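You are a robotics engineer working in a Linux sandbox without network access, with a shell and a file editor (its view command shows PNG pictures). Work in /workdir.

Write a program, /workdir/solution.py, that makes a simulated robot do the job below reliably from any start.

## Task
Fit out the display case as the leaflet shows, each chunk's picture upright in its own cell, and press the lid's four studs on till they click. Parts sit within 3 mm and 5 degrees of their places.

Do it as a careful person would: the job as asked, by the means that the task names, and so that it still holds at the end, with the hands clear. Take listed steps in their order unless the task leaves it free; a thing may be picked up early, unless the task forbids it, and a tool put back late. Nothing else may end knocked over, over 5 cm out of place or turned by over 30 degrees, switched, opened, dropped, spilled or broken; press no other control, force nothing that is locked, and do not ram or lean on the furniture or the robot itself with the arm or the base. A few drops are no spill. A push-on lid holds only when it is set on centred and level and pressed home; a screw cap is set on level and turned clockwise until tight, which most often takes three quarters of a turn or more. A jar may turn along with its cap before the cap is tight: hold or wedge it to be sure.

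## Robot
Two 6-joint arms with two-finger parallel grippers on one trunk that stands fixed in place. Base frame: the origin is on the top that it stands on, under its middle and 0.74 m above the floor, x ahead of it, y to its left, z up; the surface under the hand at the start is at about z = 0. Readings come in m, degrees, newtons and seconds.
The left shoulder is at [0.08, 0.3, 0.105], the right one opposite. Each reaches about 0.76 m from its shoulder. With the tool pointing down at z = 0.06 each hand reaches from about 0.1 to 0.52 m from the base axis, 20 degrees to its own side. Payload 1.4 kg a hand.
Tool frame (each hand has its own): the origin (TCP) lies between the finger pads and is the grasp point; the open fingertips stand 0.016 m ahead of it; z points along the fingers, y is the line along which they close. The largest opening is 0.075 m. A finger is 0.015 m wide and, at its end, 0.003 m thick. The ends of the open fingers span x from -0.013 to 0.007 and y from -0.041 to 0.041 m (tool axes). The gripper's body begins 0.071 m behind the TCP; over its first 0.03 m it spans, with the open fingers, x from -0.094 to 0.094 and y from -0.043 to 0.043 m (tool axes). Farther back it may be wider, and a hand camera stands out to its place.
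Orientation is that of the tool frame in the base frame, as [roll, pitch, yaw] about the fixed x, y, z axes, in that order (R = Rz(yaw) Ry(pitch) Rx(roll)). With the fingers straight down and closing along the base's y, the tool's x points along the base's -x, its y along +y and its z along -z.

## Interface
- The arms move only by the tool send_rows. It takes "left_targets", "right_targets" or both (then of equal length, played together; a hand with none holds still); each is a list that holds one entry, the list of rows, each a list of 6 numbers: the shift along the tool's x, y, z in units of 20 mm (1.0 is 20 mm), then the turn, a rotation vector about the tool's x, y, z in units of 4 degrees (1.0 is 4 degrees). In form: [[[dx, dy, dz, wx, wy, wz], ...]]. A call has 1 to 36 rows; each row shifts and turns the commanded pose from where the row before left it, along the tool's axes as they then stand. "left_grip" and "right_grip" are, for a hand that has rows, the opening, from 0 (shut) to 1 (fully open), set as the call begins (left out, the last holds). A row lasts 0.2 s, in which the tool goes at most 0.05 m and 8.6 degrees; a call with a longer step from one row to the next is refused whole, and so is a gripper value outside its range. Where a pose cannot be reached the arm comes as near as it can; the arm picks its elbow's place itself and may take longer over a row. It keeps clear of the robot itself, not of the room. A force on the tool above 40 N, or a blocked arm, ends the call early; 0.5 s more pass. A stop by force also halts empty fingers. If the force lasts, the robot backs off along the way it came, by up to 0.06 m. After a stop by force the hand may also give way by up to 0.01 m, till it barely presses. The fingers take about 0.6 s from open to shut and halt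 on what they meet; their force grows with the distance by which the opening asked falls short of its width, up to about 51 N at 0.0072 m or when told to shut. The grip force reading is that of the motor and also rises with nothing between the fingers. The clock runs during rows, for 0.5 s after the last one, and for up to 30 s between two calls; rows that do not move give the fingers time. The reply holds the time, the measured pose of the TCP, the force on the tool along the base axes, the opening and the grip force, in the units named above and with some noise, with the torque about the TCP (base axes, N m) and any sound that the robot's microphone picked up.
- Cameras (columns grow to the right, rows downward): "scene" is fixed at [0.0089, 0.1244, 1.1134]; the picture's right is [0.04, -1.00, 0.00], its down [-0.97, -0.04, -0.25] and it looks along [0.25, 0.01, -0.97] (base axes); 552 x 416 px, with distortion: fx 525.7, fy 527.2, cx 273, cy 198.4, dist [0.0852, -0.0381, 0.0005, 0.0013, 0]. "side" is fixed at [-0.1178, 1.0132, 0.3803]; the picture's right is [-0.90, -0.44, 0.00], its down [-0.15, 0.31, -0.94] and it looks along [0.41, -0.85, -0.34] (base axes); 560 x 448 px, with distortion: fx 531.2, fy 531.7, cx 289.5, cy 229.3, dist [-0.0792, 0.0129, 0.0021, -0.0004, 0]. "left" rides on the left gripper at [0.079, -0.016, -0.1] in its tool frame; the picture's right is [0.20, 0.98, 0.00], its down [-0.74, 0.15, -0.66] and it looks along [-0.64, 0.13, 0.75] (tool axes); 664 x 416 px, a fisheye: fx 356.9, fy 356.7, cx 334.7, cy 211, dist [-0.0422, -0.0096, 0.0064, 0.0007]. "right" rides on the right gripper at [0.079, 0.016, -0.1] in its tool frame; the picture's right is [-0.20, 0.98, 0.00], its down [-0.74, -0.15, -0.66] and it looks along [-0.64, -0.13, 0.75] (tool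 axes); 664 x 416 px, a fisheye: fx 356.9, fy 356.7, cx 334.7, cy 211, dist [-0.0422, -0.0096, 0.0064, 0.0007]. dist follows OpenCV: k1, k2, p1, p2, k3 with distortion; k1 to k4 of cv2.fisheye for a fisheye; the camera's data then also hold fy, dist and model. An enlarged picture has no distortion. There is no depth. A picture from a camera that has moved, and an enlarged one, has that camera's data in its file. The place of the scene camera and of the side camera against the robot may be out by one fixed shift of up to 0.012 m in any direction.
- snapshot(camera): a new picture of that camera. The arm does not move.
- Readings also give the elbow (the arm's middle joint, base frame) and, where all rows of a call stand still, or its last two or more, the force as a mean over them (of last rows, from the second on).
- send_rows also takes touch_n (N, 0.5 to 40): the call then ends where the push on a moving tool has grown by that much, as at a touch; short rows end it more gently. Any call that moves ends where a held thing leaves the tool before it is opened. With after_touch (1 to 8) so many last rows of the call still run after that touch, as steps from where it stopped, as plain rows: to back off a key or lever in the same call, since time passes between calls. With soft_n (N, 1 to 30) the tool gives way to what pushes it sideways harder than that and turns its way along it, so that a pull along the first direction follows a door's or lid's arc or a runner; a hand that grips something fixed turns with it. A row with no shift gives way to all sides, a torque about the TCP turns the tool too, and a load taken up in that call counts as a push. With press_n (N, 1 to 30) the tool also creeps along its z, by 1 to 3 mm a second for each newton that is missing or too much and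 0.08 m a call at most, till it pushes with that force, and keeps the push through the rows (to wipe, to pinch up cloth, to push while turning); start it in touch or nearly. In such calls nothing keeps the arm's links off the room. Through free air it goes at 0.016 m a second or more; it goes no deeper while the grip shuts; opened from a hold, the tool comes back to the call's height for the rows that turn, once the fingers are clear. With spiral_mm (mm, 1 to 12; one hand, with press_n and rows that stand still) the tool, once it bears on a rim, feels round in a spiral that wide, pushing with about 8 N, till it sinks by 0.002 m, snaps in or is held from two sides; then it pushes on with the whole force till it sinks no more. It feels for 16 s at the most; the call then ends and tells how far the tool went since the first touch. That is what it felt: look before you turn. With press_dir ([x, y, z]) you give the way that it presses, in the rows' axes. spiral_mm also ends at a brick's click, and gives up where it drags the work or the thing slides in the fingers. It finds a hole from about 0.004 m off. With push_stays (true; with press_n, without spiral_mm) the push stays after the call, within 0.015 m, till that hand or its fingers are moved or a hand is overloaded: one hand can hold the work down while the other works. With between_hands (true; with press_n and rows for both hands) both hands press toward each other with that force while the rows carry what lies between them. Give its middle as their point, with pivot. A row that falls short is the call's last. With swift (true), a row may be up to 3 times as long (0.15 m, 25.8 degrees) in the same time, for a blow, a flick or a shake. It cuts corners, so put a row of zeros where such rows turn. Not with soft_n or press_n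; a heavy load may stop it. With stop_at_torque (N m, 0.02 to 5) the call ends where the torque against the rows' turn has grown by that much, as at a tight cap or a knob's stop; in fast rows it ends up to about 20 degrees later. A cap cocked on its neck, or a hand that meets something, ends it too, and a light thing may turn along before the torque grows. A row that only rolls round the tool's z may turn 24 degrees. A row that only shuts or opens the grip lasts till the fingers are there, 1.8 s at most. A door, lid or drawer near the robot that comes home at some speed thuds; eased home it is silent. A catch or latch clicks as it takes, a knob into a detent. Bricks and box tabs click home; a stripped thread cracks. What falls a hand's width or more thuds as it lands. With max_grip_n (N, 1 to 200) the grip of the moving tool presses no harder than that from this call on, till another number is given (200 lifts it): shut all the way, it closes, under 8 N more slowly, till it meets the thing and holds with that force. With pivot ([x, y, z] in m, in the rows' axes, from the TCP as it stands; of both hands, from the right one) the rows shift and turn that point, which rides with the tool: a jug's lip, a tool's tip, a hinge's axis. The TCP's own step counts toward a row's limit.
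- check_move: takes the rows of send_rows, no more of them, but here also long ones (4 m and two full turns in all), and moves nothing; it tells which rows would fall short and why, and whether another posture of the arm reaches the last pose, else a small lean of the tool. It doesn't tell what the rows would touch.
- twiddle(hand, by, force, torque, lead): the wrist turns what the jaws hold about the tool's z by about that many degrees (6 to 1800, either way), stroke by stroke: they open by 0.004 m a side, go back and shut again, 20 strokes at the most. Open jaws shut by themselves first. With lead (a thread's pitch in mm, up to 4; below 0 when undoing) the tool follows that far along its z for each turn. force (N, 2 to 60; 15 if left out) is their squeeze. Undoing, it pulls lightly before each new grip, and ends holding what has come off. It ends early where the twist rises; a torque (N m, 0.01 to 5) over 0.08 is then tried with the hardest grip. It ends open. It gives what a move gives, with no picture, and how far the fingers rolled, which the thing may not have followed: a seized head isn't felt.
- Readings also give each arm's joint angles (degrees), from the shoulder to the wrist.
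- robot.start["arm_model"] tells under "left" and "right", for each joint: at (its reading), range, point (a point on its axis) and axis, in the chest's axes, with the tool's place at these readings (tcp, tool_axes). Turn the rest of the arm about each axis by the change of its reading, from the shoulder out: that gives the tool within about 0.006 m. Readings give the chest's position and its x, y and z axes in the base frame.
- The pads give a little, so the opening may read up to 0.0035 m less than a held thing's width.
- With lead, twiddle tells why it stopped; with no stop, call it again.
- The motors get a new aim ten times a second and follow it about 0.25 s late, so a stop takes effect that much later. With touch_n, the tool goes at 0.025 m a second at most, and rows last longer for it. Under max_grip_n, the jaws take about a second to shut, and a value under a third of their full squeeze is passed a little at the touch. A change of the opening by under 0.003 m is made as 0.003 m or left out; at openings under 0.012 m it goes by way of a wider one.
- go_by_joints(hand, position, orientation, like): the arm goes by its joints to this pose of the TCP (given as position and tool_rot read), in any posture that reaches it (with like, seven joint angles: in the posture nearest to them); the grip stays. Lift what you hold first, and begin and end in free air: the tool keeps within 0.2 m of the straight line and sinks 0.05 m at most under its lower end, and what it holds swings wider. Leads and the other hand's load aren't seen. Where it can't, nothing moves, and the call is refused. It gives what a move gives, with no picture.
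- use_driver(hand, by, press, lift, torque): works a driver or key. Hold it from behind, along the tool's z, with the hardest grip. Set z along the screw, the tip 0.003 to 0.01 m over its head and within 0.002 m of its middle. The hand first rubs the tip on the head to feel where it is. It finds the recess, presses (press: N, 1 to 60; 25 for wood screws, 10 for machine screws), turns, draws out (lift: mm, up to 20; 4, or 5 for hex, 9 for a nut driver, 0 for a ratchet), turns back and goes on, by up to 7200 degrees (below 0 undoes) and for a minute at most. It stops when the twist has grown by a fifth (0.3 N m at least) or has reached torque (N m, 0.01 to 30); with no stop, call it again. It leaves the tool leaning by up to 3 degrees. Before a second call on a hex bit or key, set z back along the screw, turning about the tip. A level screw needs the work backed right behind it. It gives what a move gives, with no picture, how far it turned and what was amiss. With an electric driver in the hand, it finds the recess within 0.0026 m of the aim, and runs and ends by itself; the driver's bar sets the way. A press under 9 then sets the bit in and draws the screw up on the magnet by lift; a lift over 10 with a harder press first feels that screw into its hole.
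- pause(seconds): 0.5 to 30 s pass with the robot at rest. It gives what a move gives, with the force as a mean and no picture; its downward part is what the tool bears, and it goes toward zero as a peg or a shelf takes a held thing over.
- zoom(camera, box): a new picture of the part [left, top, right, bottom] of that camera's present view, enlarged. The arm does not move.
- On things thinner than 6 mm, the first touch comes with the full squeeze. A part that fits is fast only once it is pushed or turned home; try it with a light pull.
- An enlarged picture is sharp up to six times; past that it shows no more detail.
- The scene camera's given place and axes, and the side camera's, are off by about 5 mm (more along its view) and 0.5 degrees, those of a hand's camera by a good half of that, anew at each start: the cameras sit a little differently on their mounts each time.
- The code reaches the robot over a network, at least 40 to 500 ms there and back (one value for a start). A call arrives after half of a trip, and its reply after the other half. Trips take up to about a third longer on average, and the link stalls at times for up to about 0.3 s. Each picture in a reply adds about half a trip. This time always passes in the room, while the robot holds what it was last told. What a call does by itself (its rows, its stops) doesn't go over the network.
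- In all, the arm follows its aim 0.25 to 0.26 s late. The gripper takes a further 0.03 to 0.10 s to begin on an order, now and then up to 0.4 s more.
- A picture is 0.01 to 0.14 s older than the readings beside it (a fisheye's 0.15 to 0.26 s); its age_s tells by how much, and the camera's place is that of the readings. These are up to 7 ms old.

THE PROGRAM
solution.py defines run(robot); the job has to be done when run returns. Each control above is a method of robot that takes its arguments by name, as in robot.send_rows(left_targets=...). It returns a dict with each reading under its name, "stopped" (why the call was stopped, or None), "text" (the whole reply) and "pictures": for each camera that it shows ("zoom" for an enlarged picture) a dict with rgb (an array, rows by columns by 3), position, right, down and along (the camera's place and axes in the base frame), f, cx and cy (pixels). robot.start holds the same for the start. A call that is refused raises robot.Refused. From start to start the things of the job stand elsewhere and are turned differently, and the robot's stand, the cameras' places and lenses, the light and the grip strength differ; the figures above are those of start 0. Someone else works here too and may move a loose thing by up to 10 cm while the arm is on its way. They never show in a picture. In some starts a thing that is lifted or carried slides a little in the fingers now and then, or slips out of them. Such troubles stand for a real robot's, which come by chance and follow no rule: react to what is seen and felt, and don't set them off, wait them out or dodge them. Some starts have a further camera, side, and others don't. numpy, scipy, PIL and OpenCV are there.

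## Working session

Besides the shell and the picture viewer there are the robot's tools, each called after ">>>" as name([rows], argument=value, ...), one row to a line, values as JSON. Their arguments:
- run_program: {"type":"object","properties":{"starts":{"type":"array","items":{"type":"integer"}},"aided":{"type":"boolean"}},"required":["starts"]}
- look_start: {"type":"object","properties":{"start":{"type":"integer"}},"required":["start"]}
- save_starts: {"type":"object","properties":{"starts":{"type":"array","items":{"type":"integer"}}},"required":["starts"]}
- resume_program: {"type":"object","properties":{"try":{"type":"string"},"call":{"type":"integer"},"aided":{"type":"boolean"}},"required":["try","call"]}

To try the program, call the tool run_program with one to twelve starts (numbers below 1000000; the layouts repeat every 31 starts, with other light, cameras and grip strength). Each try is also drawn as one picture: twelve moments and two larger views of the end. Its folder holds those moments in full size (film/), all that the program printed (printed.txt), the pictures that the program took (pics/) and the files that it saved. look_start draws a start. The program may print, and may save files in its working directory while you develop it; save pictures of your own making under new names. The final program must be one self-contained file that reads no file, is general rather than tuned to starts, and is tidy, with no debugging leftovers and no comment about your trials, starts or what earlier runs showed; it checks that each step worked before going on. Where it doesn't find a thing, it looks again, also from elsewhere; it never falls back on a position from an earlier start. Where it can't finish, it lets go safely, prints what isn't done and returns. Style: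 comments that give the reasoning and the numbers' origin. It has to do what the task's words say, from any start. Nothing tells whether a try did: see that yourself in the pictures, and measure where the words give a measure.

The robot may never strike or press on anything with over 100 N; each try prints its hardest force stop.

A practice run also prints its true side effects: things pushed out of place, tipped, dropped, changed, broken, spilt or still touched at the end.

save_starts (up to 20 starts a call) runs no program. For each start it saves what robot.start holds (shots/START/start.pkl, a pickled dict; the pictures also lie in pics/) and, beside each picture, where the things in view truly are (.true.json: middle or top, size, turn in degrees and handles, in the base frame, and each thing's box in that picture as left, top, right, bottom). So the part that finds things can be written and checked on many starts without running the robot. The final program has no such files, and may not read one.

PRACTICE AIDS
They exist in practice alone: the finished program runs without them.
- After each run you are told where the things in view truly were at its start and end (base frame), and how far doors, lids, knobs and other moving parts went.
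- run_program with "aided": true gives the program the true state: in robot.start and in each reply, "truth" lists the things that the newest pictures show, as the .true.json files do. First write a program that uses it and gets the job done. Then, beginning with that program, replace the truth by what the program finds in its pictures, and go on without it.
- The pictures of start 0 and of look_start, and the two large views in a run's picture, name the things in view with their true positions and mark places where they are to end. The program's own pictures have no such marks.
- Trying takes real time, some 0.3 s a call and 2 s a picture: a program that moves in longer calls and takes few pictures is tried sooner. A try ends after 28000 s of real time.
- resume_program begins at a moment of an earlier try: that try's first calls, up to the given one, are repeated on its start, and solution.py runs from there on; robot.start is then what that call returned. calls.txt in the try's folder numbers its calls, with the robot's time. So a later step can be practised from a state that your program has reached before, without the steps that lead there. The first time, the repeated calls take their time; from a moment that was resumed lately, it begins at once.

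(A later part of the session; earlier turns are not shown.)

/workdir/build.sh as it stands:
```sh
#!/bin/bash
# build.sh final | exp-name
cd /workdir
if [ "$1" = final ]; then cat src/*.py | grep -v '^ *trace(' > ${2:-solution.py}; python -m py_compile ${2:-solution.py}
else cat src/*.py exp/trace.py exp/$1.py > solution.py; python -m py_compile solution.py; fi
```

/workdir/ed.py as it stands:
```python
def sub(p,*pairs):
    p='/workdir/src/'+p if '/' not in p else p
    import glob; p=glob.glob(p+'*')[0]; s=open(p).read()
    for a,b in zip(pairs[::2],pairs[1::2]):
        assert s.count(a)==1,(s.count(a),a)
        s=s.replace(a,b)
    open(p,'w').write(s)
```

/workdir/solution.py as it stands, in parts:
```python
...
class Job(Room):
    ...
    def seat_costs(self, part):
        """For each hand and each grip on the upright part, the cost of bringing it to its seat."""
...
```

```bash
cd /workdir && sed -n 420,810p src/90_job.py
```

```text
    # ---- fitting

    def tool_at(self, part, seat, height=0.0):
        return part.site.T @ shifted(seat, height * UP) @ inverse(part.local)

    def off_seat(self, part, seat):
        """How far each corner of a part is from its place (n x 3, in the case's axes)."""
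        return carry(inverse(part.site.T) @ part.T, part.shape.corners) - carry(seat, part.shape.corners)

    def see_both(self, arm):
        """Measure the case and the held part. A stud has but a millimetre to spare, so it and its pin are enlarged."""
        part, picture = arm.load, self.picture(arm.side)
        self.sight(self.case, picture)
        if part in self.studs:
            picture = self.close_up(arm.side, np.vstack([carry(T, STUD.corners) for T in (part.T, part.site.T)]))
            self.measure(part.site, picture, spread([MM, MM, 0], 0))
        self.see_load(arm, picture)

    def line_up(self, arm, seat, height, tolerance):
        """Hold the part that high over its seat, looking and correcting until it is within the tolerance."""
        part = arm.load
        for attempt in range(6):
            arm.settle(self.tool_at(part, seat, height))
            self.see_both(arm)
            off = self.off_seat(part, seat)
            trace("line up", as_six(inverse(seat) @ inverse(part.site.T) @ part.T) / U_, np.abs(off[:, :2]).max() / MM)
            if np.abs(off[:, :2]).max() < tolerance + attempt * 0.25 * MM:
                return
        raise Setback(f"the {part.name} could not be lined up")

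    def bring(self, arm):
        """Carry the held part to over the handiest of its seats."""
        part, costs = arm.load, []
        for seat in part.seats:
            T = np.array([self.tool_at(part, seat), over(self.tool_at(part, seat), part.depth)])
            costs.append(arm.strain(T).sum())
            if np.isfinite(costs[-1]):
                room = self.clearance(arm, joints_for(arm.side, T), arm.gap + 4 * MM, without=[part], beside=[])
                costs[-1] += 2 * (np.maximum(1 - room / [3 * MM, 0.02], 0) ** 2).sum()
        for k in np.argsort(costs):
            T = self.tool_at(part, part.seats[k])
            if costs[k] < 16 and self.may_go(arm, T, over(T, part.depth)):
                self.travel(arm, joints_for(arm.side, over(T, part.depth)))
                self.see_both(arm)
                return part.seats[k]
        raise Setback(f"the {part.name} cannot be fitted as it is held")

    def press(self, arm, force, commands=(), **options):
        """Have the robot feel its way straight down till it pushes with this force."""
        down = unit((inverse(arm.command) @ arm.commands_near([shifted(arm.T, -5 * MM * UP)])[0])[:3, 3])
        arm.send([*commands] + [arm.command] * (3 if commands else 7), press_n=force, press_dir=down.tolist(), **options)
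        if force > 4:
            arm.ease_off(arm.T[:3, 3])

    def wiggle(self, arm, size, rows, sink=0.0):
        """Commands that rub the held part's ends to and fro, each at its own pace, so that each passes over
        its slot or pin. The joints' friction swallows up to 2 mm of each stroke."""
        part, poses = arm.load, []
        for k in range(1, rows + 1):
            one, other, lengthwise = size * min((k + 3) / 16, 1, (rows - k) / 4) * np.sin(np.array([1.57, 1.1, 0.45]) * k)
            change = standing(lengthwise, (one + other) / 2, (one - other) / (2 * part.shape.high[0]), -sink * (k / rows) ** 0.6)
            poses.append(part.T @ change @ inverse(part.local))
        self.case.loosen([MM, MM, 0], [0, 0, 0.3 * DEG])
        return arm.commands_near(poses)

    def threading(self, arm, seat, size):
        """Commands that lead a divider into its slots, the end nearer to the hand first."""
        part, poses = arm.load, []
        end, span = -np.sign(inverse(part.local)[0, 3]), 2 * part.shape.high[0]
        for k in range(1, int(THREADING[-1, 0]) + 1):
            along, *heights = (np.interp(k, THREADING[:, 0], keys) * MM for keys in THREADING.T[1:4])
            swings = [np.interp(k, THREADING[:, 0], keys) * size * np.sin(1.25 * k) for keys in THREADING.T[4:]]
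            T = standing(end * along, np.mean(swings), end * (swings[1] - swings[0]) / span, DIVIDER_HEIGHT + np.mean(heights))
            poses.append(self.tool_at(part, seat @ T @ pose(R=about(1, end * (heights[0] - heights[1]) / span))))
        self.case.loosen([MM, MM, 0], [0, 0, 0.3 * DEG])
        return arm.commands_near(poses)

    def let_go(self, arm):
        part = arm.load
        part.ride_on(part.site)         # before the hand comes free and springs aside
        arm.load = None
        arm.grip(arm.gap + 6 * MM if part in self.dividers + self.chunks else part.lie.opening)
        part.loosen(MM, MM / part.shape.radius)
        if part in self.chunks:
            part.assume(self.case, part.seat, [0.1, 0.1, 0.1 * MM], [0.1 * DEG, 0.1 * DEG, 1.0])
        arm.withdraw(part.depth)

    def height_over(self, part, seat):
        return self.off_seat(part, seat)[:, 2].mean()

    def slot_in(self, arm, seat):
        """A divider goes into its slots with half a millimetre to spare."""
        divider = arm.load
        for size in np.array([3, 3.5, 4, 5]) * MM:
            self.line_up(arm, seat, DIVIDER_HEIGHT + 6 * MM, 1.2 * MM)
            arm.send(self.threading(arm, seat, size))
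            trace("shallow", as_six(inverse(seat) @ inverse(self.case.T) @ divider.T) / U_)
            self.press(arm, 4, self.wiggle(arm, 1.5 * MM, 18))
            self.see_both(arm)
            trace("after wiggle", as_six(inverse(seat) @ inverse(self.case.T) @ divider.T) / U_)
            if self.height_over(divider, seat) < 8 * MM:        # with one end stuck on the rim, it would be 14 mm
                return self.press(arm, 12)
            self.level(arm, seat @ pose((0, 6 * MM, DIVIDER_HEIGHT)))
        raise Setback(f"the {divider.name} did not go down into its slots")

    def level(self, arm, rest):
        """Press a divider that may have tipped in the fingers down just beside its seat, where it comes to lie level."""
        part = arm.load
        sunk = max(-self.height_over(part, rest), 0) + 5 * MM
        arm.move(shifted(arm.T, 2 * sunk * UP), self.tool_at(part, rest, sunk), step=0.008)
        self.press(arm, 6, [arm.command] * 12)
        part.loosen([MM, 0, 2 * MM], [0, 6 * DEG, 0])
        trace("level", as_six(inverse(rest) @ inverse(self.case.T) @ part.T) / U_)
        part.assume(part.site, rest, [0.1, 0.1, 0.3 * MM], [1.0, 0.1 * DEG, 1.0])
        arm.move(shifted(arm.T, 6 * MM * UP))

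    def set_in(self, arm, seat):
        """Lower a chunk into its cell. If it drifts as it touches down, aim off by that and try again."""
        part, drift = arm.load, np.zeros(3)
        arm.move(self.tool_at(part, seat, part.depth))
        self.see_both(arm)
        arm.move(self.tool_at(part, seat, part.depth), self.tool_at(part, seat, 6 * MM))
        for _ in range(3):
            self.line_up(arm, shifted(seat, -drift), 2.5 * MM, 1 * MM)
            self.press(arm, 2)
            if abs(self.height_over(part, seat)) > 6 * MM:
                break
            part.loosen([0, 0, MM], 0)          # the floor tells its height better than the size of its picture does
            part.assume(self.case, seat, [0.1, 0.1, 0.2 * MM], 1.0)
            self.see_both(arm)
            off = self.off_seat(part, seat) * [1, 1, 0]
            trace("down", as_six(inverse(seat) @ inverse(part.site.T) @ part.T) / U_)
            if np.abs(off).max() < 1.3 * MM:
                return
            drift += 0.6 * off.mean(0)
        if np.abs(self.off_seat(part, seat)).max() > 3 * MM:
            raise Setback(f"the {part.name} did not come down on its place")

    def lay_on(self, arm, seat):
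        """Rub the lid about on the pins till its holes find them, whereupon the hand carries its weight again.
        It is then only lowered to the rim: rubbed or pressed there, it would jolt the case under the loose chunks."""
        for size in np.array([1.5, 2, 2.5, 3.5]) * MM:
            self.line_up(arm, seat, PIN_TOP - RIM + 6 * MM, 1.2 * MM)
            arm.move(self.tool_at(self.lid, seat, PIN_TOP - RIM + 2 * MM), free=False)
            arm.send(self.wiggle(arm, size, 36, sink=8 * MM))
            trace("shallow", as_six(inverse(seat) @ inverse(self.case.T) @ self.lid.T) / U_)
            if arm.bearing < 0.3:
                drop = (1.5 * MM - self.height_over(self.lid, seat)) * UP
                arm.send(arm.commands_near([shifted(arm.T, min(k / 5, 1) * drop) for k in range(1, 8)]))
            trace("pressed", as_six(inverse(seat) @ inverse(self.case.T) @ self.lid.T) / U_)
            if self.height_over(self.lid, seat) > 3.3 * MM:     # with one end stuck on top of its pins, it would be 6 mm
                self.press(arm, 1, self.wiggle(arm, 1.5 * MM, 18))
            self.see_both(arm)
            trace("after wiggle", as_six(inverse(seat) @ inverse(self.case.T) @ self.lid.T) / U_)
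            if self.height_over(self.lid, seat) < 3.3 * MM:
                return
            arm.move(shifted(arm.T, 0.02 * UP), step=0.008)     # higher up, the sheet's edges stand out against the mat again
            self.see_both(arm)
        raise Setback("the lid did not go down over its pins")

    def has_clicked(self, part):
        """The studs go on in their order, so the clicks heard so far tell which are home."""
        return part in self.studs[:max(sum(arm.clicks for arm in self.arms), 0)]

    def push_till_click(self, arm, stud, forces):
        start, pin = arm.T, stud.site.T[:3, 3]
        for force in forces:
            skidded = length(apart(start, arm.T)[:3]) > 9 * MM
            if not (skidded or self.has_clicked(stud)):
                arm.lean_on(pin, force)
                trace("leant", force, apart(start, arm.T) / U_, arm.felt[3:])
        arm.ease_off(pin)
        trace("eased", apart(start, arm.T) / U_, arm.felt[3:])

    def click_on(self, arm, seat):
        """On top of its pin a stud stands 7.5 mm over its seat; slipped over it, 2.5 mm. Either is known to about 2 mm."""
        stud = arm.load
        for _ in range(3):
            arm.move(self.tool_at(stud, seat, 0.028))       # from this high, all of the pin shows
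            self.see_both(arm)
            self.line_up(arm, seat, 0.012, 0.5 * MM)
            arm.move(self.tool_at(stud, seat, 0.009), free=False)
            self.press(arm, 3, [arm.command] * 12)
            trace("touch", as_six(inverse(seat) @ inverse(stud.site.T) @ stud.T) / U_)
            if self.height_over(stud, seat) > 4.5 * MM:
                self.press(arm, 8, spiral_mm=6)         # the soft joints swallow half of that width
                self.case.loosen([2 * MM, 2 * MM, 0], [0, 0, 0.6 * DEG])
            trace("sought", as_six(inverse(seat) @ inverse(stud.site.T) @ stud.T) / U_)
            if self.height_over(stud, seat) < 5 * MM or self.has_clicked(stud):
                return self.push_till_click(arm, stud, (11, 17, 22, 26, 28))        # any harder, it slides in the fingers
            arm.move(shifted(arm.T, 0.012 * UP))
        raise Setback(f"the {stud.name} did not go over its pin")

    def press_home(self, stud):
        """Press a stud that needs more than a grip can give with the shut fingertips, as upright as may be."""
        tools = stud.site.T @ stud.seat @ stud.lie.grips
        costs = np.array([self.rate(stud, arm, tools, stud.depth, 0) + 3 * stud.lie.costs + stud.push_costs for arm in self.arms])
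        k, g = np.unravel_index(costs.argmin(), costs.shape)
        if np.isinf(costs[k, g]):
            stud.fitted = False
            raise Setback(f"no hand can press the {stud.name}")
        arm, R = self.arms[k], tools[g, :3, :3]
        # Their lowest edge goes on the stud's middle. Leaning by over 17 degrees it would skid off, so then
        # their end faces go on the stud's rim.
        low = np.clip(-60 * R[2, 0], -4.5, 4.5)
        tip = np.array([0.5 + low, 0, 15.5] if abs(R[2, 0]) < 0.3 else [0.75 - low, 0, 17.5]) * MM

        def tool(height):
            return pose(carry(stud.site.T @ stud.seat, (0.016 + height) * UP) - R @ tip, R)

        self.travel(arm, joints_for(arm.side, tool(0.03)), 0)
        self.sight_part(arm, stud)
        if length(apart(stud.site.T, stud.T)[:2]) > 8 * MM or stud.lie is not stud.upright:
            stud.fitted = False
            raise Setback(f"the {stud.name} is not on its pin")
        for _ in range(2):
            arm.settle(tool(9 * MM))
            self.sight(self.case, self.picture(arm.side))
        self.press(arm, 4)
        trace("thumb", apart(tool(0), arm.T) / U_)
        if length(apart(tool(2 * MM), arm.T)[:3]) < 7 * MM:
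            self.push_till_click(arm, stud, (12, 20, 26, 31, 35))       # the robot stops at 40 N
        arm.move(shifted(arm.T, 0.03 * UP))
        if not self.has_clicked(stud):
            arm.shunned.append(joints_for(arm.side, tools[g]))
            raise Setback(f"the {stud.name} did not click")

    def lid_is_down(self, picture, seat):
        """From above its height shows poorly, so see whether it fits better down on the rim or up on the pins."""
        fits = []
        for height, slack in (0, 1.5 * MM), (PIN_TOP - RIM, 8 * MM):
            cov = spread([slack, slack, MM], [0.5 * DEG, 0.5 * DEG, slack / 0.2])
            self.lid.reset(self.case, shifted(seat, height * UP), cov)
            fits.append(self.fit(self.lid, picture, cov))
        down, up = fits
        return down.share > 0.55 and down.count > up.count

    def check_seated(self, arm, part, seat):
        picture = self.picture(arm.side)
        self.sight(self.case, picture)
        if part is self.lid:
            sits = self.lid_is_down(picture, seat)
        else:       # the hand has felt a divider or stud go home, so a poor view of them is no cause for doubt
            seen = self.track(part, picture) or part not in self.chunks
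            sits = self.has_clicked(part) or (seen and (np.abs(self.off_seat(part, seat)) < part.tolerance).all())
        trace("left", self, part, seat)
        if not sits:
            raise Setback(f"the {part.name} does not sit in its place")

    def place(self, part):
        if part in self.dividers and part.parent is self.rack:
            part.known = True
            self.regroup()
        arm = self.fetch(part)
        if part is self.lid:                # its edges show well only against the bare mat
            self.see_load(arm, self.picture(arm.side))
        seat = self.bring(arm)
        if part in self.dividers:
            self.slot_in(arm, seat)
        elif part in self.chunks:
            self.set_in(arm, seat)
        elif part is self.lid:
            self.lay_on(arm, seat)
        else:
            self.click_on(arm, seat)
        self.let_go(arm)
        self.check_seated(arm, part, seat)
        part.fitted = True
        if part not in self.chunks:         # its seat holds it more exactly than it can be seen
            part.reset(part.site, seat, spread([0.3 * MM, 0.3 * MM, 2 * MM if part in self.studs else 0], 0.2 * DEG))
        if part in self.dividers:
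            part.known = False
            self.regroup()

    def inspect_chunks(self):
        """Look the chunks over; one that has strayed from its place no longer counts as fitted. The limits are the task's
        3 mm and 5 degrees less my error of measuring and, while the lid is off, less a little for what is yet to come."""
        unseen, limit = list(self.chunks), (2.7 if self.lid.fitted else 2.4) * MM
        for _ in range(3):
            picture, shown = self.look_from_elsewhere(np.array([carry(chunk.T, CHUNK_HEIGHT * UP) for chunk in unseen]))
            if picture is None:
                return
            self.sight(self.case, picture)
            for chunk in list(itertools.compress(unseen, shown)):
                chunk.loosen([2 * MM, 2 * MM, 0], [0, 0, 2 * DEG])
                if self.track(chunk, picture):
                    unseen.remove(chunk)
                    off = apart(chunk.seat, chunk.local)
                    trace("inspected", chunk.name, off / U_)
                    chunk.fitted = length(off[:2]) < limit and abs(off[5]) < 4.5 * DEG
                elif not self.lid.fitted:       # through the lid, glare may hide it
                    chunk.fitted = False
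            if not unseen:
                return

    def lift_lid(self):
        for _ in range(8):
            if self.lid.parent in self.arms:
                self.set_aside(self.lid.parent)
            if not self.lid.known:
                self.find_again(self.lid)
            if self.lid.T[2, 3] < 5 * MM:
                return
            self.take_up(self.lid, aside=True)
        raise Setback("the lid could not be put aside")

    def close_case(self):
        """The chunks stand loose, and a jolt as the lid goes on may shift them. So they are looked over before and after."""
        for attempt in range(4):
            if attempt:
                self.persist(self.lift_lid)
            self.persist(self.inspect_chunks)
            for part in self.chunks + [self.lid]:
                self.persist(self.install, part)
            self.persist(self.inspect_chunks)
            if all(chunk.fitted for chunk in self.chunks):
                return

    def install(self, part):
        part.fitted &= part.parent is part.site         # unless it has been found elsewhere since
        if not part.fitted and not self.has_clicked(part):
            self.place(part)
        if part in self.studs and not self.has_clicked(part):
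            self.press_home(part)

    # ---- getting over setbacks

    def back_off(self):
        """Raise the hands, and note if one has lost what it held."""
        for arm in self.arms:
            if arm.has_lost_load():
                arm.load.rest_at(standing(*arm.load.T[:2, 3]), 0.1, 1.0, arm.load.upright)
                arm.load.known, arm.load = False, None
            if arm.T[2, 3] < CARRY_HEIGHT - 0.02:
                with contextlib.suppress(Setback):
                    arm.withdraw(0.03)

    def persist(self, step, *args):
        """Try a step again after each setback; after every second one, with the part gripped anew."""
        for attempt in range(16):
            try:
                if attempt:
                    self.back_off()
                for arm in self.arms:
                    if arm.load and attempt % 2 == 0:
                        self.set_aside(arm)
                return step(*args)
            except (Setback, self.robot.Refused) as setback:
                reason = str(setback)
                trace("setback", reason, self)
        raise Setback(reason)

    def work(self):
        self.calibrate_scene_camera(self.lenses["scene"])
        for arm in self.arms:
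            self.calibrate_camera(arm)
        self.persist(self.survey)
        self.persist(self.find_front)
        for part in self.dividers + self.chunks:
            self.persist(self.install, part)
        self.close_case()
        for stud in self.studs:
            self.persist(self.install, stud)
        self.persist(self.inspect_chunks)

    def finish(self):
        """Let go of anything still held, fold the arms away, and tell what is left to do."""
        for arm in self.arms:
            with contextlib.suppress(Setback):
                self.persist(self.park, arm)
            if arm.load:        # no spot was found for it, so it is lowered gently onto whatever is below
                for _ in range(4):
                    self.press(arm, 2, [arm.command] * 30)
                arm.grip(arm.load.lie.opening)
                arm.load = None
                self.back_off()
        return [part.name for part in self.parts if not (self.has_clicked(part) if part in self.studs else part.fitted)]


def run(robot):
    job = Job(robot)
    try:
        job.work()
    except Setback as setback:
        print(f"Giving up: {setback}.")
        job.back_off()
    undone = job.finish()
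    print("Not fitted: " + ", ".join(undone) if undone else "The display case is fitted out and its studs have clicked.")
```

```bash
cd /workdir && cat src/65_arm.py
```

```text
# ---------------------------------------------------------------- moving an arm

CARRY_HEIGHT = 0.105        # of the tool: a held part then passes 2 cm or more over the case and its lid


class Setback(Exception):
    """A step did not go as planned."""


def over(T, rise):
    """Where the tool waits before it goes to T: straight up by rise, then back along its own axis."""
    back = np.maximum(CARRY_HEIGHT - T[..., 2, 3] - rise, 0.015)
    result = T.copy()
    result[..., :3, 3] += rise * UP - back[..., None] * T[..., :3, 2]
    return result


class Arm:
    """Takes true poses and sends the commands that lead there. The true joint angles are the read
    ones plus a fixed offset, a sag in step with the joint's load, and the gears' play."""

    OFFSET_SD = np.array([1.2, 1.2, 1.2, 1.5, 2.0, 2.0]) * DEG
    SAG, SAG_SD = np.array([0, 0.04, 0.3, 0.6, 0.5, 0]) * DEG, np.array([0, 0.08, 0.15, 0.3, 0.4, 0]) * DEG   # per N m
    PLAY_SD = np.array([0.12, 0.05, 0.06, 0.12, 0.16, 0.13]) * DEG
    STIFFNESS = np.repeat([330, 13], 3)         # N m per radian: how hard the drives pull toward their commands
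    ROW = np.repeat([0.02, 4 * DEG], 3)         # the units of send_rows

    def __init__(self, robot, side, belief):
        self.robot, self.side, self.belief = robot, side, belief
        self.error = np.array([np.zeros(6), self.SAG, np.zeros(6)])
        belief.admit(self, np.diag(np.r_[self.OFFSET_SD, self.SAG_SD, self.PLAY_SD] ** 2))
        self.camera = Frame(belief, self, MOUNTS[side], spread([1.5 * MM, 1.5 * MM, 4 * MM], 0.35 * DEG))
        self.q, self.load, self.clicks, self.shunned = None, None, 0, []
        self.take(robot.start)
        self.command = self.reading

    def take(self, reply):
        roll, pitch, yaw = np.array(reply[self.side + "_tool_rot"]) * DEG
        self.reading = pose(reply[self.side + "_position"], about(2, yaw) @ about(1, pitch) @ about(0, roll))
        self.felt = np.r_[reply[self.side + "_contact_force"], reply[self.side + "_ft_torque"]]
        self.gap, self.bearing = reply[self.side + "_finger_gap"], self.felt[2]
        trace("reply", self, reply)
        heard = str(reply.get("heard"))
        self.clicks += heard.count("snap") + heard.count("click") - heard.count("pop")      # a stud pops as it comes off
        q = joints_for(self.side, self.reading, beyond=1.0)
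        if self.q is not None:      # a joint that moves by more than its play may come to rest anywhere in it
            moved = np.abs(q - self.q)
            keep = np.exp(-0.02 - moved / (0.5 * DEG))
            self.error[2] *= keep
            drift = (0.08 * DEG) ** 2 * moved
            self.belief.loosen(self, np.diag(np.r_[drift, np.zeros(6), (1 - keep ** 2) * self.PLAY_SD ** 2]),
                               np.r_[np.ones(12), keep])
        self.q = q

    def has_lost_load(self):
        return self.load is not None and self.gap < self.load.lie.width[0] - 2 * MM

    def loosen(self, angle):
        self.belief.loosen(self, np.diag(np.r_[np.full(6, angle ** 2), np.zeros(12)]))

    def loads(self, q):
        """Gravity's torque on each joint, less that of a middling posture; the masses are rough guesses."""
        near = q + np.vstack([np.zeros(6), 1e-5 * np.eye(6)])
        height = skeleton(self.side, near)[..., 2] @ [0.65, 1.1, 0.9, 0.4]
        height += tool_pose(self.side, near)[:, 2] @ [-0.0445, 0, -0.09, 1]
        return 9.81 * (height[0] - height[1:]) / 1e-5 - [0, 7.4, 5.6, 0, 0, 0]

    def misreading(self, q):
        return self.error[0] + self.error[1] * self.loads(q) + self.error[2]

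    @property
    def joints(self):
        return self.q + self.misreading(self.q)

    @property
    def T(self):
        return tool_pose(self.side, self.joints)

    def locate(self):
        q = self.joints
        T = tool_pose(self.side, q)
        each = (levers(self.side, q) @ adjoint(pose(R=T[:3, :3]))).T
        J = np.zeros((6, len(self.belief.cov)))
        J[:, self.span] = np.c_[each, each * self.loads(self.q), each]
        return T, J

    def correct(self, change):
        self.error += change.reshape(3, 6)

    def strain(self, T):
        """How near to its limits the arm is at these poses; infinite where it cannot get there."""
        q = joints_for(self.side, T) - self.error[0]
        spare = np.minimum(q - LOWEST, HIGHEST - q).min(-1)
        slack = (UPPER_ARM + FOREARM) * (1 - np.cos((q[..., 2] - FOREARM_BEND) / 2))
        cost = (np.maximum([1.2 - spare / (9 * DEG), 3 - spare / DEG, 2 - slack / 0.016], 0) ** 2).sum(0)
        for posture in self.shunned:
            cost = cost + 6 * np.exp(-np.abs(q + self.error[0] - posture).max(-1) / (5 * DEG))
        return np.where((spare > 0) & (slack > 3 * MM), cost, np.inf)

    def allows(self, *poses):
        """Ask if the robot would go to those of these poses that lie near its own body, from which it keeps
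        further than I do. Shun any that it would not."""
        for T in poses:
            if min(length(T[:2, 3] - place[:2]) for place in [*BASES.values(), 0 * UP]) > 0.19:
                continue
            q = joints_for(self.side, T)
            row = as_six(inverse(self.command) @ self.commands_for([q])[0]) / self.ROW
            if "no clear posture" in self.robot.check_move(**{self.side + "_targets": [[row.tolist()]]})["text"]:
                trace("refused", self.side, q / DEG)
                self.shunned.append(q)
                return False
        return True

    def solids(self, q=None):
        """The arm as (shape, pose) pairs, to tell what it hides and what it stands in the way of."""
        q = self.joints if q is None else q
        cube = block((-1, 1), (-1, 1), (-1, 1)) @ about(2, -q[0])
        lumps = [centre + cube * radius for centre, radius in zip(*limb_balls(self.side, q))]
        limbs = [[BASES[self.side] + 0.04 * cube, lumps[3]], lumps[4:8], lumps[7:]]
        return [(Shape([(np.vstack(limb), HIDING) for limb in limbs]), np.eye(4)),
                (hand_shape(round(self.gap, 3)), tool_pose(self.side, q))]

    def send(self, commands, gap=None, **options):
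        """Run through these commanded poses, one row each. Tells why the robot stopped early, if it did."""
        if gap is not None:
            options[self.side + "_grip"] = float(np.clip(gap / WIDEST, 0, 1))
        for first in range(0, len(commands), 36):
            poses = [self.command, *commands[first:first + 36]]
            rows = [(as_six(inverse(A) @ B) / self.ROW).tolist() for A, B in zip(poses, poses[1:])]
            reply = self.robot.send_rows(**{self.side + "_targets": [rows]}, **options)
            self.take(reply)
            self.command = poses[-1]
            trace("send", self.side, len(rows), options, reply)
            if reply["stopped"] or "press_n" in options:
                self.command = self.reading
                return reply["stopped"]
        return None

    def commands_for(self, path):
        return tool_pose(self.side, np.array([q - self.misreading(q) for q in path]))

    def commands_near(self, poses):
        """Commands for true poses close by, which keep the strain that the joints are under now."""
        here, *commands = self.commands_for(joints_for(self.side, np.array([self.T, *poses]), beyond=1.0))
        return [advanced(T, apart(here, self.command)) for T in commands]

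    def commands_along(self, path, step, rest=2):
        """Rows along a fine path of true joint angles, easing in and out, with some still rows at the end."""
        poses = self.commands_for(path)
        lag = apart(poses[0], self.command)
        changes = np.array([apart(A, B) for A, B in zip(poses, poses[1:])])
        effort = np.maximum(np.linalg.norm(changes[:, :3], axis=1) / step, np.linalg.norm(changes[:, 3:], axis=1) / (7 * DEG))
        effort = np.r_[0, np.cumsum(effort + 1e-9)]
        count = int(effort[-1] + 2.0)
        pace = np.minimum(np.minimum(np.arange(count) + 1, count - np.arange(count)), 2.5)
        commands = []
        for done in np.cumsum(pace) / pace.sum():
            at = np.interp(done * effort[-1], effort, np.arange(len(poses)))
            k = min(int(at), len(changes) - 1)
            commands.append(advanced(poses[k], (at - k) * changes[k] + (1 - done) * lag))
        return commands + commands[-1:] * rest

    def straight(self, *goals):
        """Joint angles along straight lines of the tool through these poses."""
        corners = [self.T, *goals]
        poses = [advanced(A, share * apart(A, B)) for A, B in zip(corners, goals) for share in np.linspace(0, 1, 6)]
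        if np.isnan(joints_for(self.side, goals[-1])).any():
            raise Setback("out of reach")
        return joints_for(self.side, np.array(poses), beyond=1.0)

    def follow(self, path, step=0.04, gap=None, free=True):
        """Go along a path that should meet nothing; free: it ends touching nothing, too."""
        stopped = self.send(self.commands_along(path, step), gap)
        short = length(apart(self.reading, self.command)[:3])
        if free or short > 0.02:
            self.command = self.reading         # from here on, steps count from where the arm came to rest
        if stopped or short > 0.02:
            self.shunned.append(path[-1])
            raise Setback(f"the {self.side} arm was held up")

    def move(self, *goals, step=0.015, gap=None, free=True):
        self.follow(self.straight(*goals), step, gap, free)

    def withdraw(self, rise):
        """Go straight up and then back along the tool; near the arm's limits, a little inward or outward too."""
        inward = unit((BASES[self.side] - self.T[:3, 3]) * [1, 1, 0])
        aside = np.array([0, 0.015, -0.015, 0.03, -0.03, 0.05])
        goals = np.array([shifted(over(self.T, rise), far * inward) for far in aside])
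        self.move(shifted(self.T, rise * UP), goals[np.argmin(self.strain(goals) + 300 * np.abs(aside))], step=0.012)

    def settle(self, goal, gap=None):
        """Go to a nearby pose exactly. Friction leaves a joint up to a third of a degree off its
        command; a shiver that dies away brings it to the middle of that band."""
        commands = self.commands_along(self.straight(goal), 0.015, rest=0)
        q = joints_for(self.side, commands[-1])
        swing = np.linspace(0.6, 0.1, 10) * (-1) ** np.arange(10) * DEG
        shiver = tool_pose(self.side, q + np.outer(swing, [1, 0.7, -1, 1, 1, 1]))
        if self.send(commands + list(shiver) + commands[-1:] * 2, gap):
            raise Setback(f"the {self.side} arm was held up")
        self.command = self.reading

    def lean_on(self, point, force):
        """Make the push on this point that hard and straight down, by winding each joint up by just the torque it lacks.
        The joints differ so much in stiffness that a command straight down would also push sideways."""
        wanted = force * np.r_[UP, np.cross(point - self.T[:3, 3], UP)]
        lacking = levers(self.side, self.joints) @ wanted - levers(self.side, self.q) @ self.felt
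        shares = [0.15, 0.4, 0.7, 0.9, 1, 1, 1]
        q = joints_for(self.side, self.command, beyond=1.0) - np.outer(shares, lacking / self.STIFFNESS)
        self.send(list(tool_pose(self.side, q)))

    def ease_off(self, point):
        """Unwind the joints after a push, lest the hand spring aside as it lets go and jolt the light case."""
        for force in self.bearing / 3, 0, 0:
            self.lean_on(point, force)
        self.command = self.reading

    def grip(self, gap):
        for _ in range(3):      # a stop by force halts the fingers where they are, as if they held something
            if not self.send([self.command] * 5, gap):
                break
```

```bash
cd /workdir && export OMP_NUM_THREADS=1 PYTHONPATH=.:$PYTHONPATH && python - <<'E'
from ed import sub
sub('90','np.minimum(self.seat_costs(part), 20)','np.minimum(self.seat_costs(part), 50)')
E
./build.sh e5 && ls -la solution.py && cat sm.sh ch3.py ch5.py op.py
```

```text
-rw-r--r-- 1 agent agent 154676 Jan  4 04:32 solution.py
#!/bin/bash
# sm.sh run-prefix : setbacks etc.
for d in runs/$1*; do echo "== $(basename $d) $(grep -h ' END ' $d/log.txt | sed 's/.*END//; s/ [a-z][a-z] / /g')"; grep -h "SETBACK\|heard: [^s]\|Error\|passed its limit\|left the tool${2:+\\|$2}" $d/log.txt | sed 's/  */ /g; s/send \(.\) .*gap [0-9.]*/\1/; s/; the commanded.*//; s/(the readings.*//; s/install //; s/stopped in row.*hand)://' | cut -c1-130 | awk '{k=$0; sub(/^ *[0-9]+ [0-9]+ (SETBACK#[0-9]+)?/,"",k); if(k!=p)print; p=k}' | head -${3:-12}; done
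# ch3.py prefix : chunk shift over the stud stage as inspected (first/last through-lid inspection)
import sys,glob,re,numpy as np
for pre in sys.argv[1:]:
  for d in sorted(glob.glob('runs/%s*'%pre)):
    A={};B={};stud=False
    for l in open(d+'/log.txt'):
        if ' plan stud' in l: stud=True
        m=re.search(r'inspected (\w+) chunk \[(.*)\]',l)
        if m: (B if stud else A)[m.group(1)]=np.array(m.group(2).split(),float)[:2]
    K=[k for k in A if k in B]
    if K: print(d[5:].ljust(13),'before %.1f after %.1f shift'%(max(np.hypot(*A[k]) for k in K),max(np.hypot(*B[k]) for k in K)),' '.join('%4.1f,%4.1f |'%tuple(B[k]-A[k]) for k in K if k in('red','pink','green','purple')),'max %.1f'%max(np.hypot(*(B[k]-A[k])) for k in K))
# ch5.py prefix.. : per stud: wrist levers vs true motion of the case (ends) and slip of chunks
from dev import *
import glob,sys
np.set_printoptions(precision=2,suppress=True,linewidth=200)
z=lambda t:(t['centre'][0]+1j*t['centre'][1])*1000
def motion(A,B,c,pred):
    P=[];D=[]
    for t in A:
        if pred(t):
            m=[u for u in B if u['name']==t['name'] and abs(z(u)-z(t))<12]
            if m: P.append(z(t)-c); D.append(z(m[0])-z(t))
    P,D=np.array(P),np.array(D); p=P-P.mean(); w=(np.conj(p)*(D-D.mean())).imag.sum()/(abs(p)**2).sum()
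    return lambda x:D.mean()+1j*w*(x-P.mean())
for pre in sys.argv[1:]:
  R=[]
  for d in sorted(glob.glob('runs/%s_*'%pre)):
    try: f=open(d+'/meas.pkl','rb')
    except Exception: continue
    last=None
    while 1:
        try: m=pickle.load(f)
        except EOFError: break
        if m['name']=='pin': last=m
        elif last and not m['load'] and m['truth'] and last['truth']:
            A,B=last['truth'],m['truth']; c=[t for t in A if t['name'].startswith('disp')]
            if c:
                c=c[0]; e=np.array([1,-1])*102*np.exp(1j*np.radians(c['yaw']))
                f1=motion(A,B,z(c),lambda t:t['name'][:3] in('dis','lon','sho') or t['name'][:3]=='pre' and t['centre'][2]==.048); f2=motion(A,B,z(c),lambda t:'chunk' in t['name'])
                L=levers(last['side'],last['q'])[3:5,2]/MM
                R.append((np.hypot(*L),abs(f1(e)).max(),abs(f1(e)-f2(e)).max(),*L,d[5:]))
            last=None
  A=np.array([r[:3] for r in R]); print(pre,len(A))
  for lo,hi in (0,30),(30,50),(50,70),(70,100),(100,300):
      s=(A[:,0]>=lo)&(A[:,0]<hi)
      if s.any(): print('  lever',lo,hi,'n',s.sum(),'case %.2f slip %.2f  >1.4: %d'%(*A[s,1:].mean(0),(A[s,2]>1.4).sum()))
  print('  ',*['%s %.1f(%d,%d)'%(r[5],r[2],r[3],r[4]) for r in sorted(R,key=lambda r:-r[2])[:6]])
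import glob,re,sys,numpy as np
np.set_printoptions(precision=1,suppress=True)
def pf(l):
    m=re.search(r'\} \[([^\]]*)\] F \[([^\]]*)\]',l); return np.array(m.group(1).split(),float),np.array(m.group(2).split(','),float)
for pre in sys.argv[1:]:
    out=[]
    for f in sorted(glob.glob(f'runs/{pre}_*/log.txt')):
        L=[l for l in open(f) if ' send ' in l]
        for a,b in zip(L,L[1:]):
            if re.search(r"send . 5 \{'\w+_grip': 0.43\}",b) and re.search(r'gap 0.01',a):
                (p,F),(q,G)=pf(a),pf(b)
                if p[2]>42: out.append((np.hypot(*(q-p)[:2]),(q-p)[2],F[2],G[2],f[14:-8],b.split()[1]))
    A=np.array([o[:4] for o in out]); print(pre,len(out),'lateral,dz,Fbefore,Fafter pct10/50/90',*np.percentile(A,[10,50,90],axis=0))
    print('  ',*['%s@%s %.1f %.1f F%.0f>%.1f;'%(o[4:]+o[:4]) for o in sorted(out)[::-1][:8]])
```

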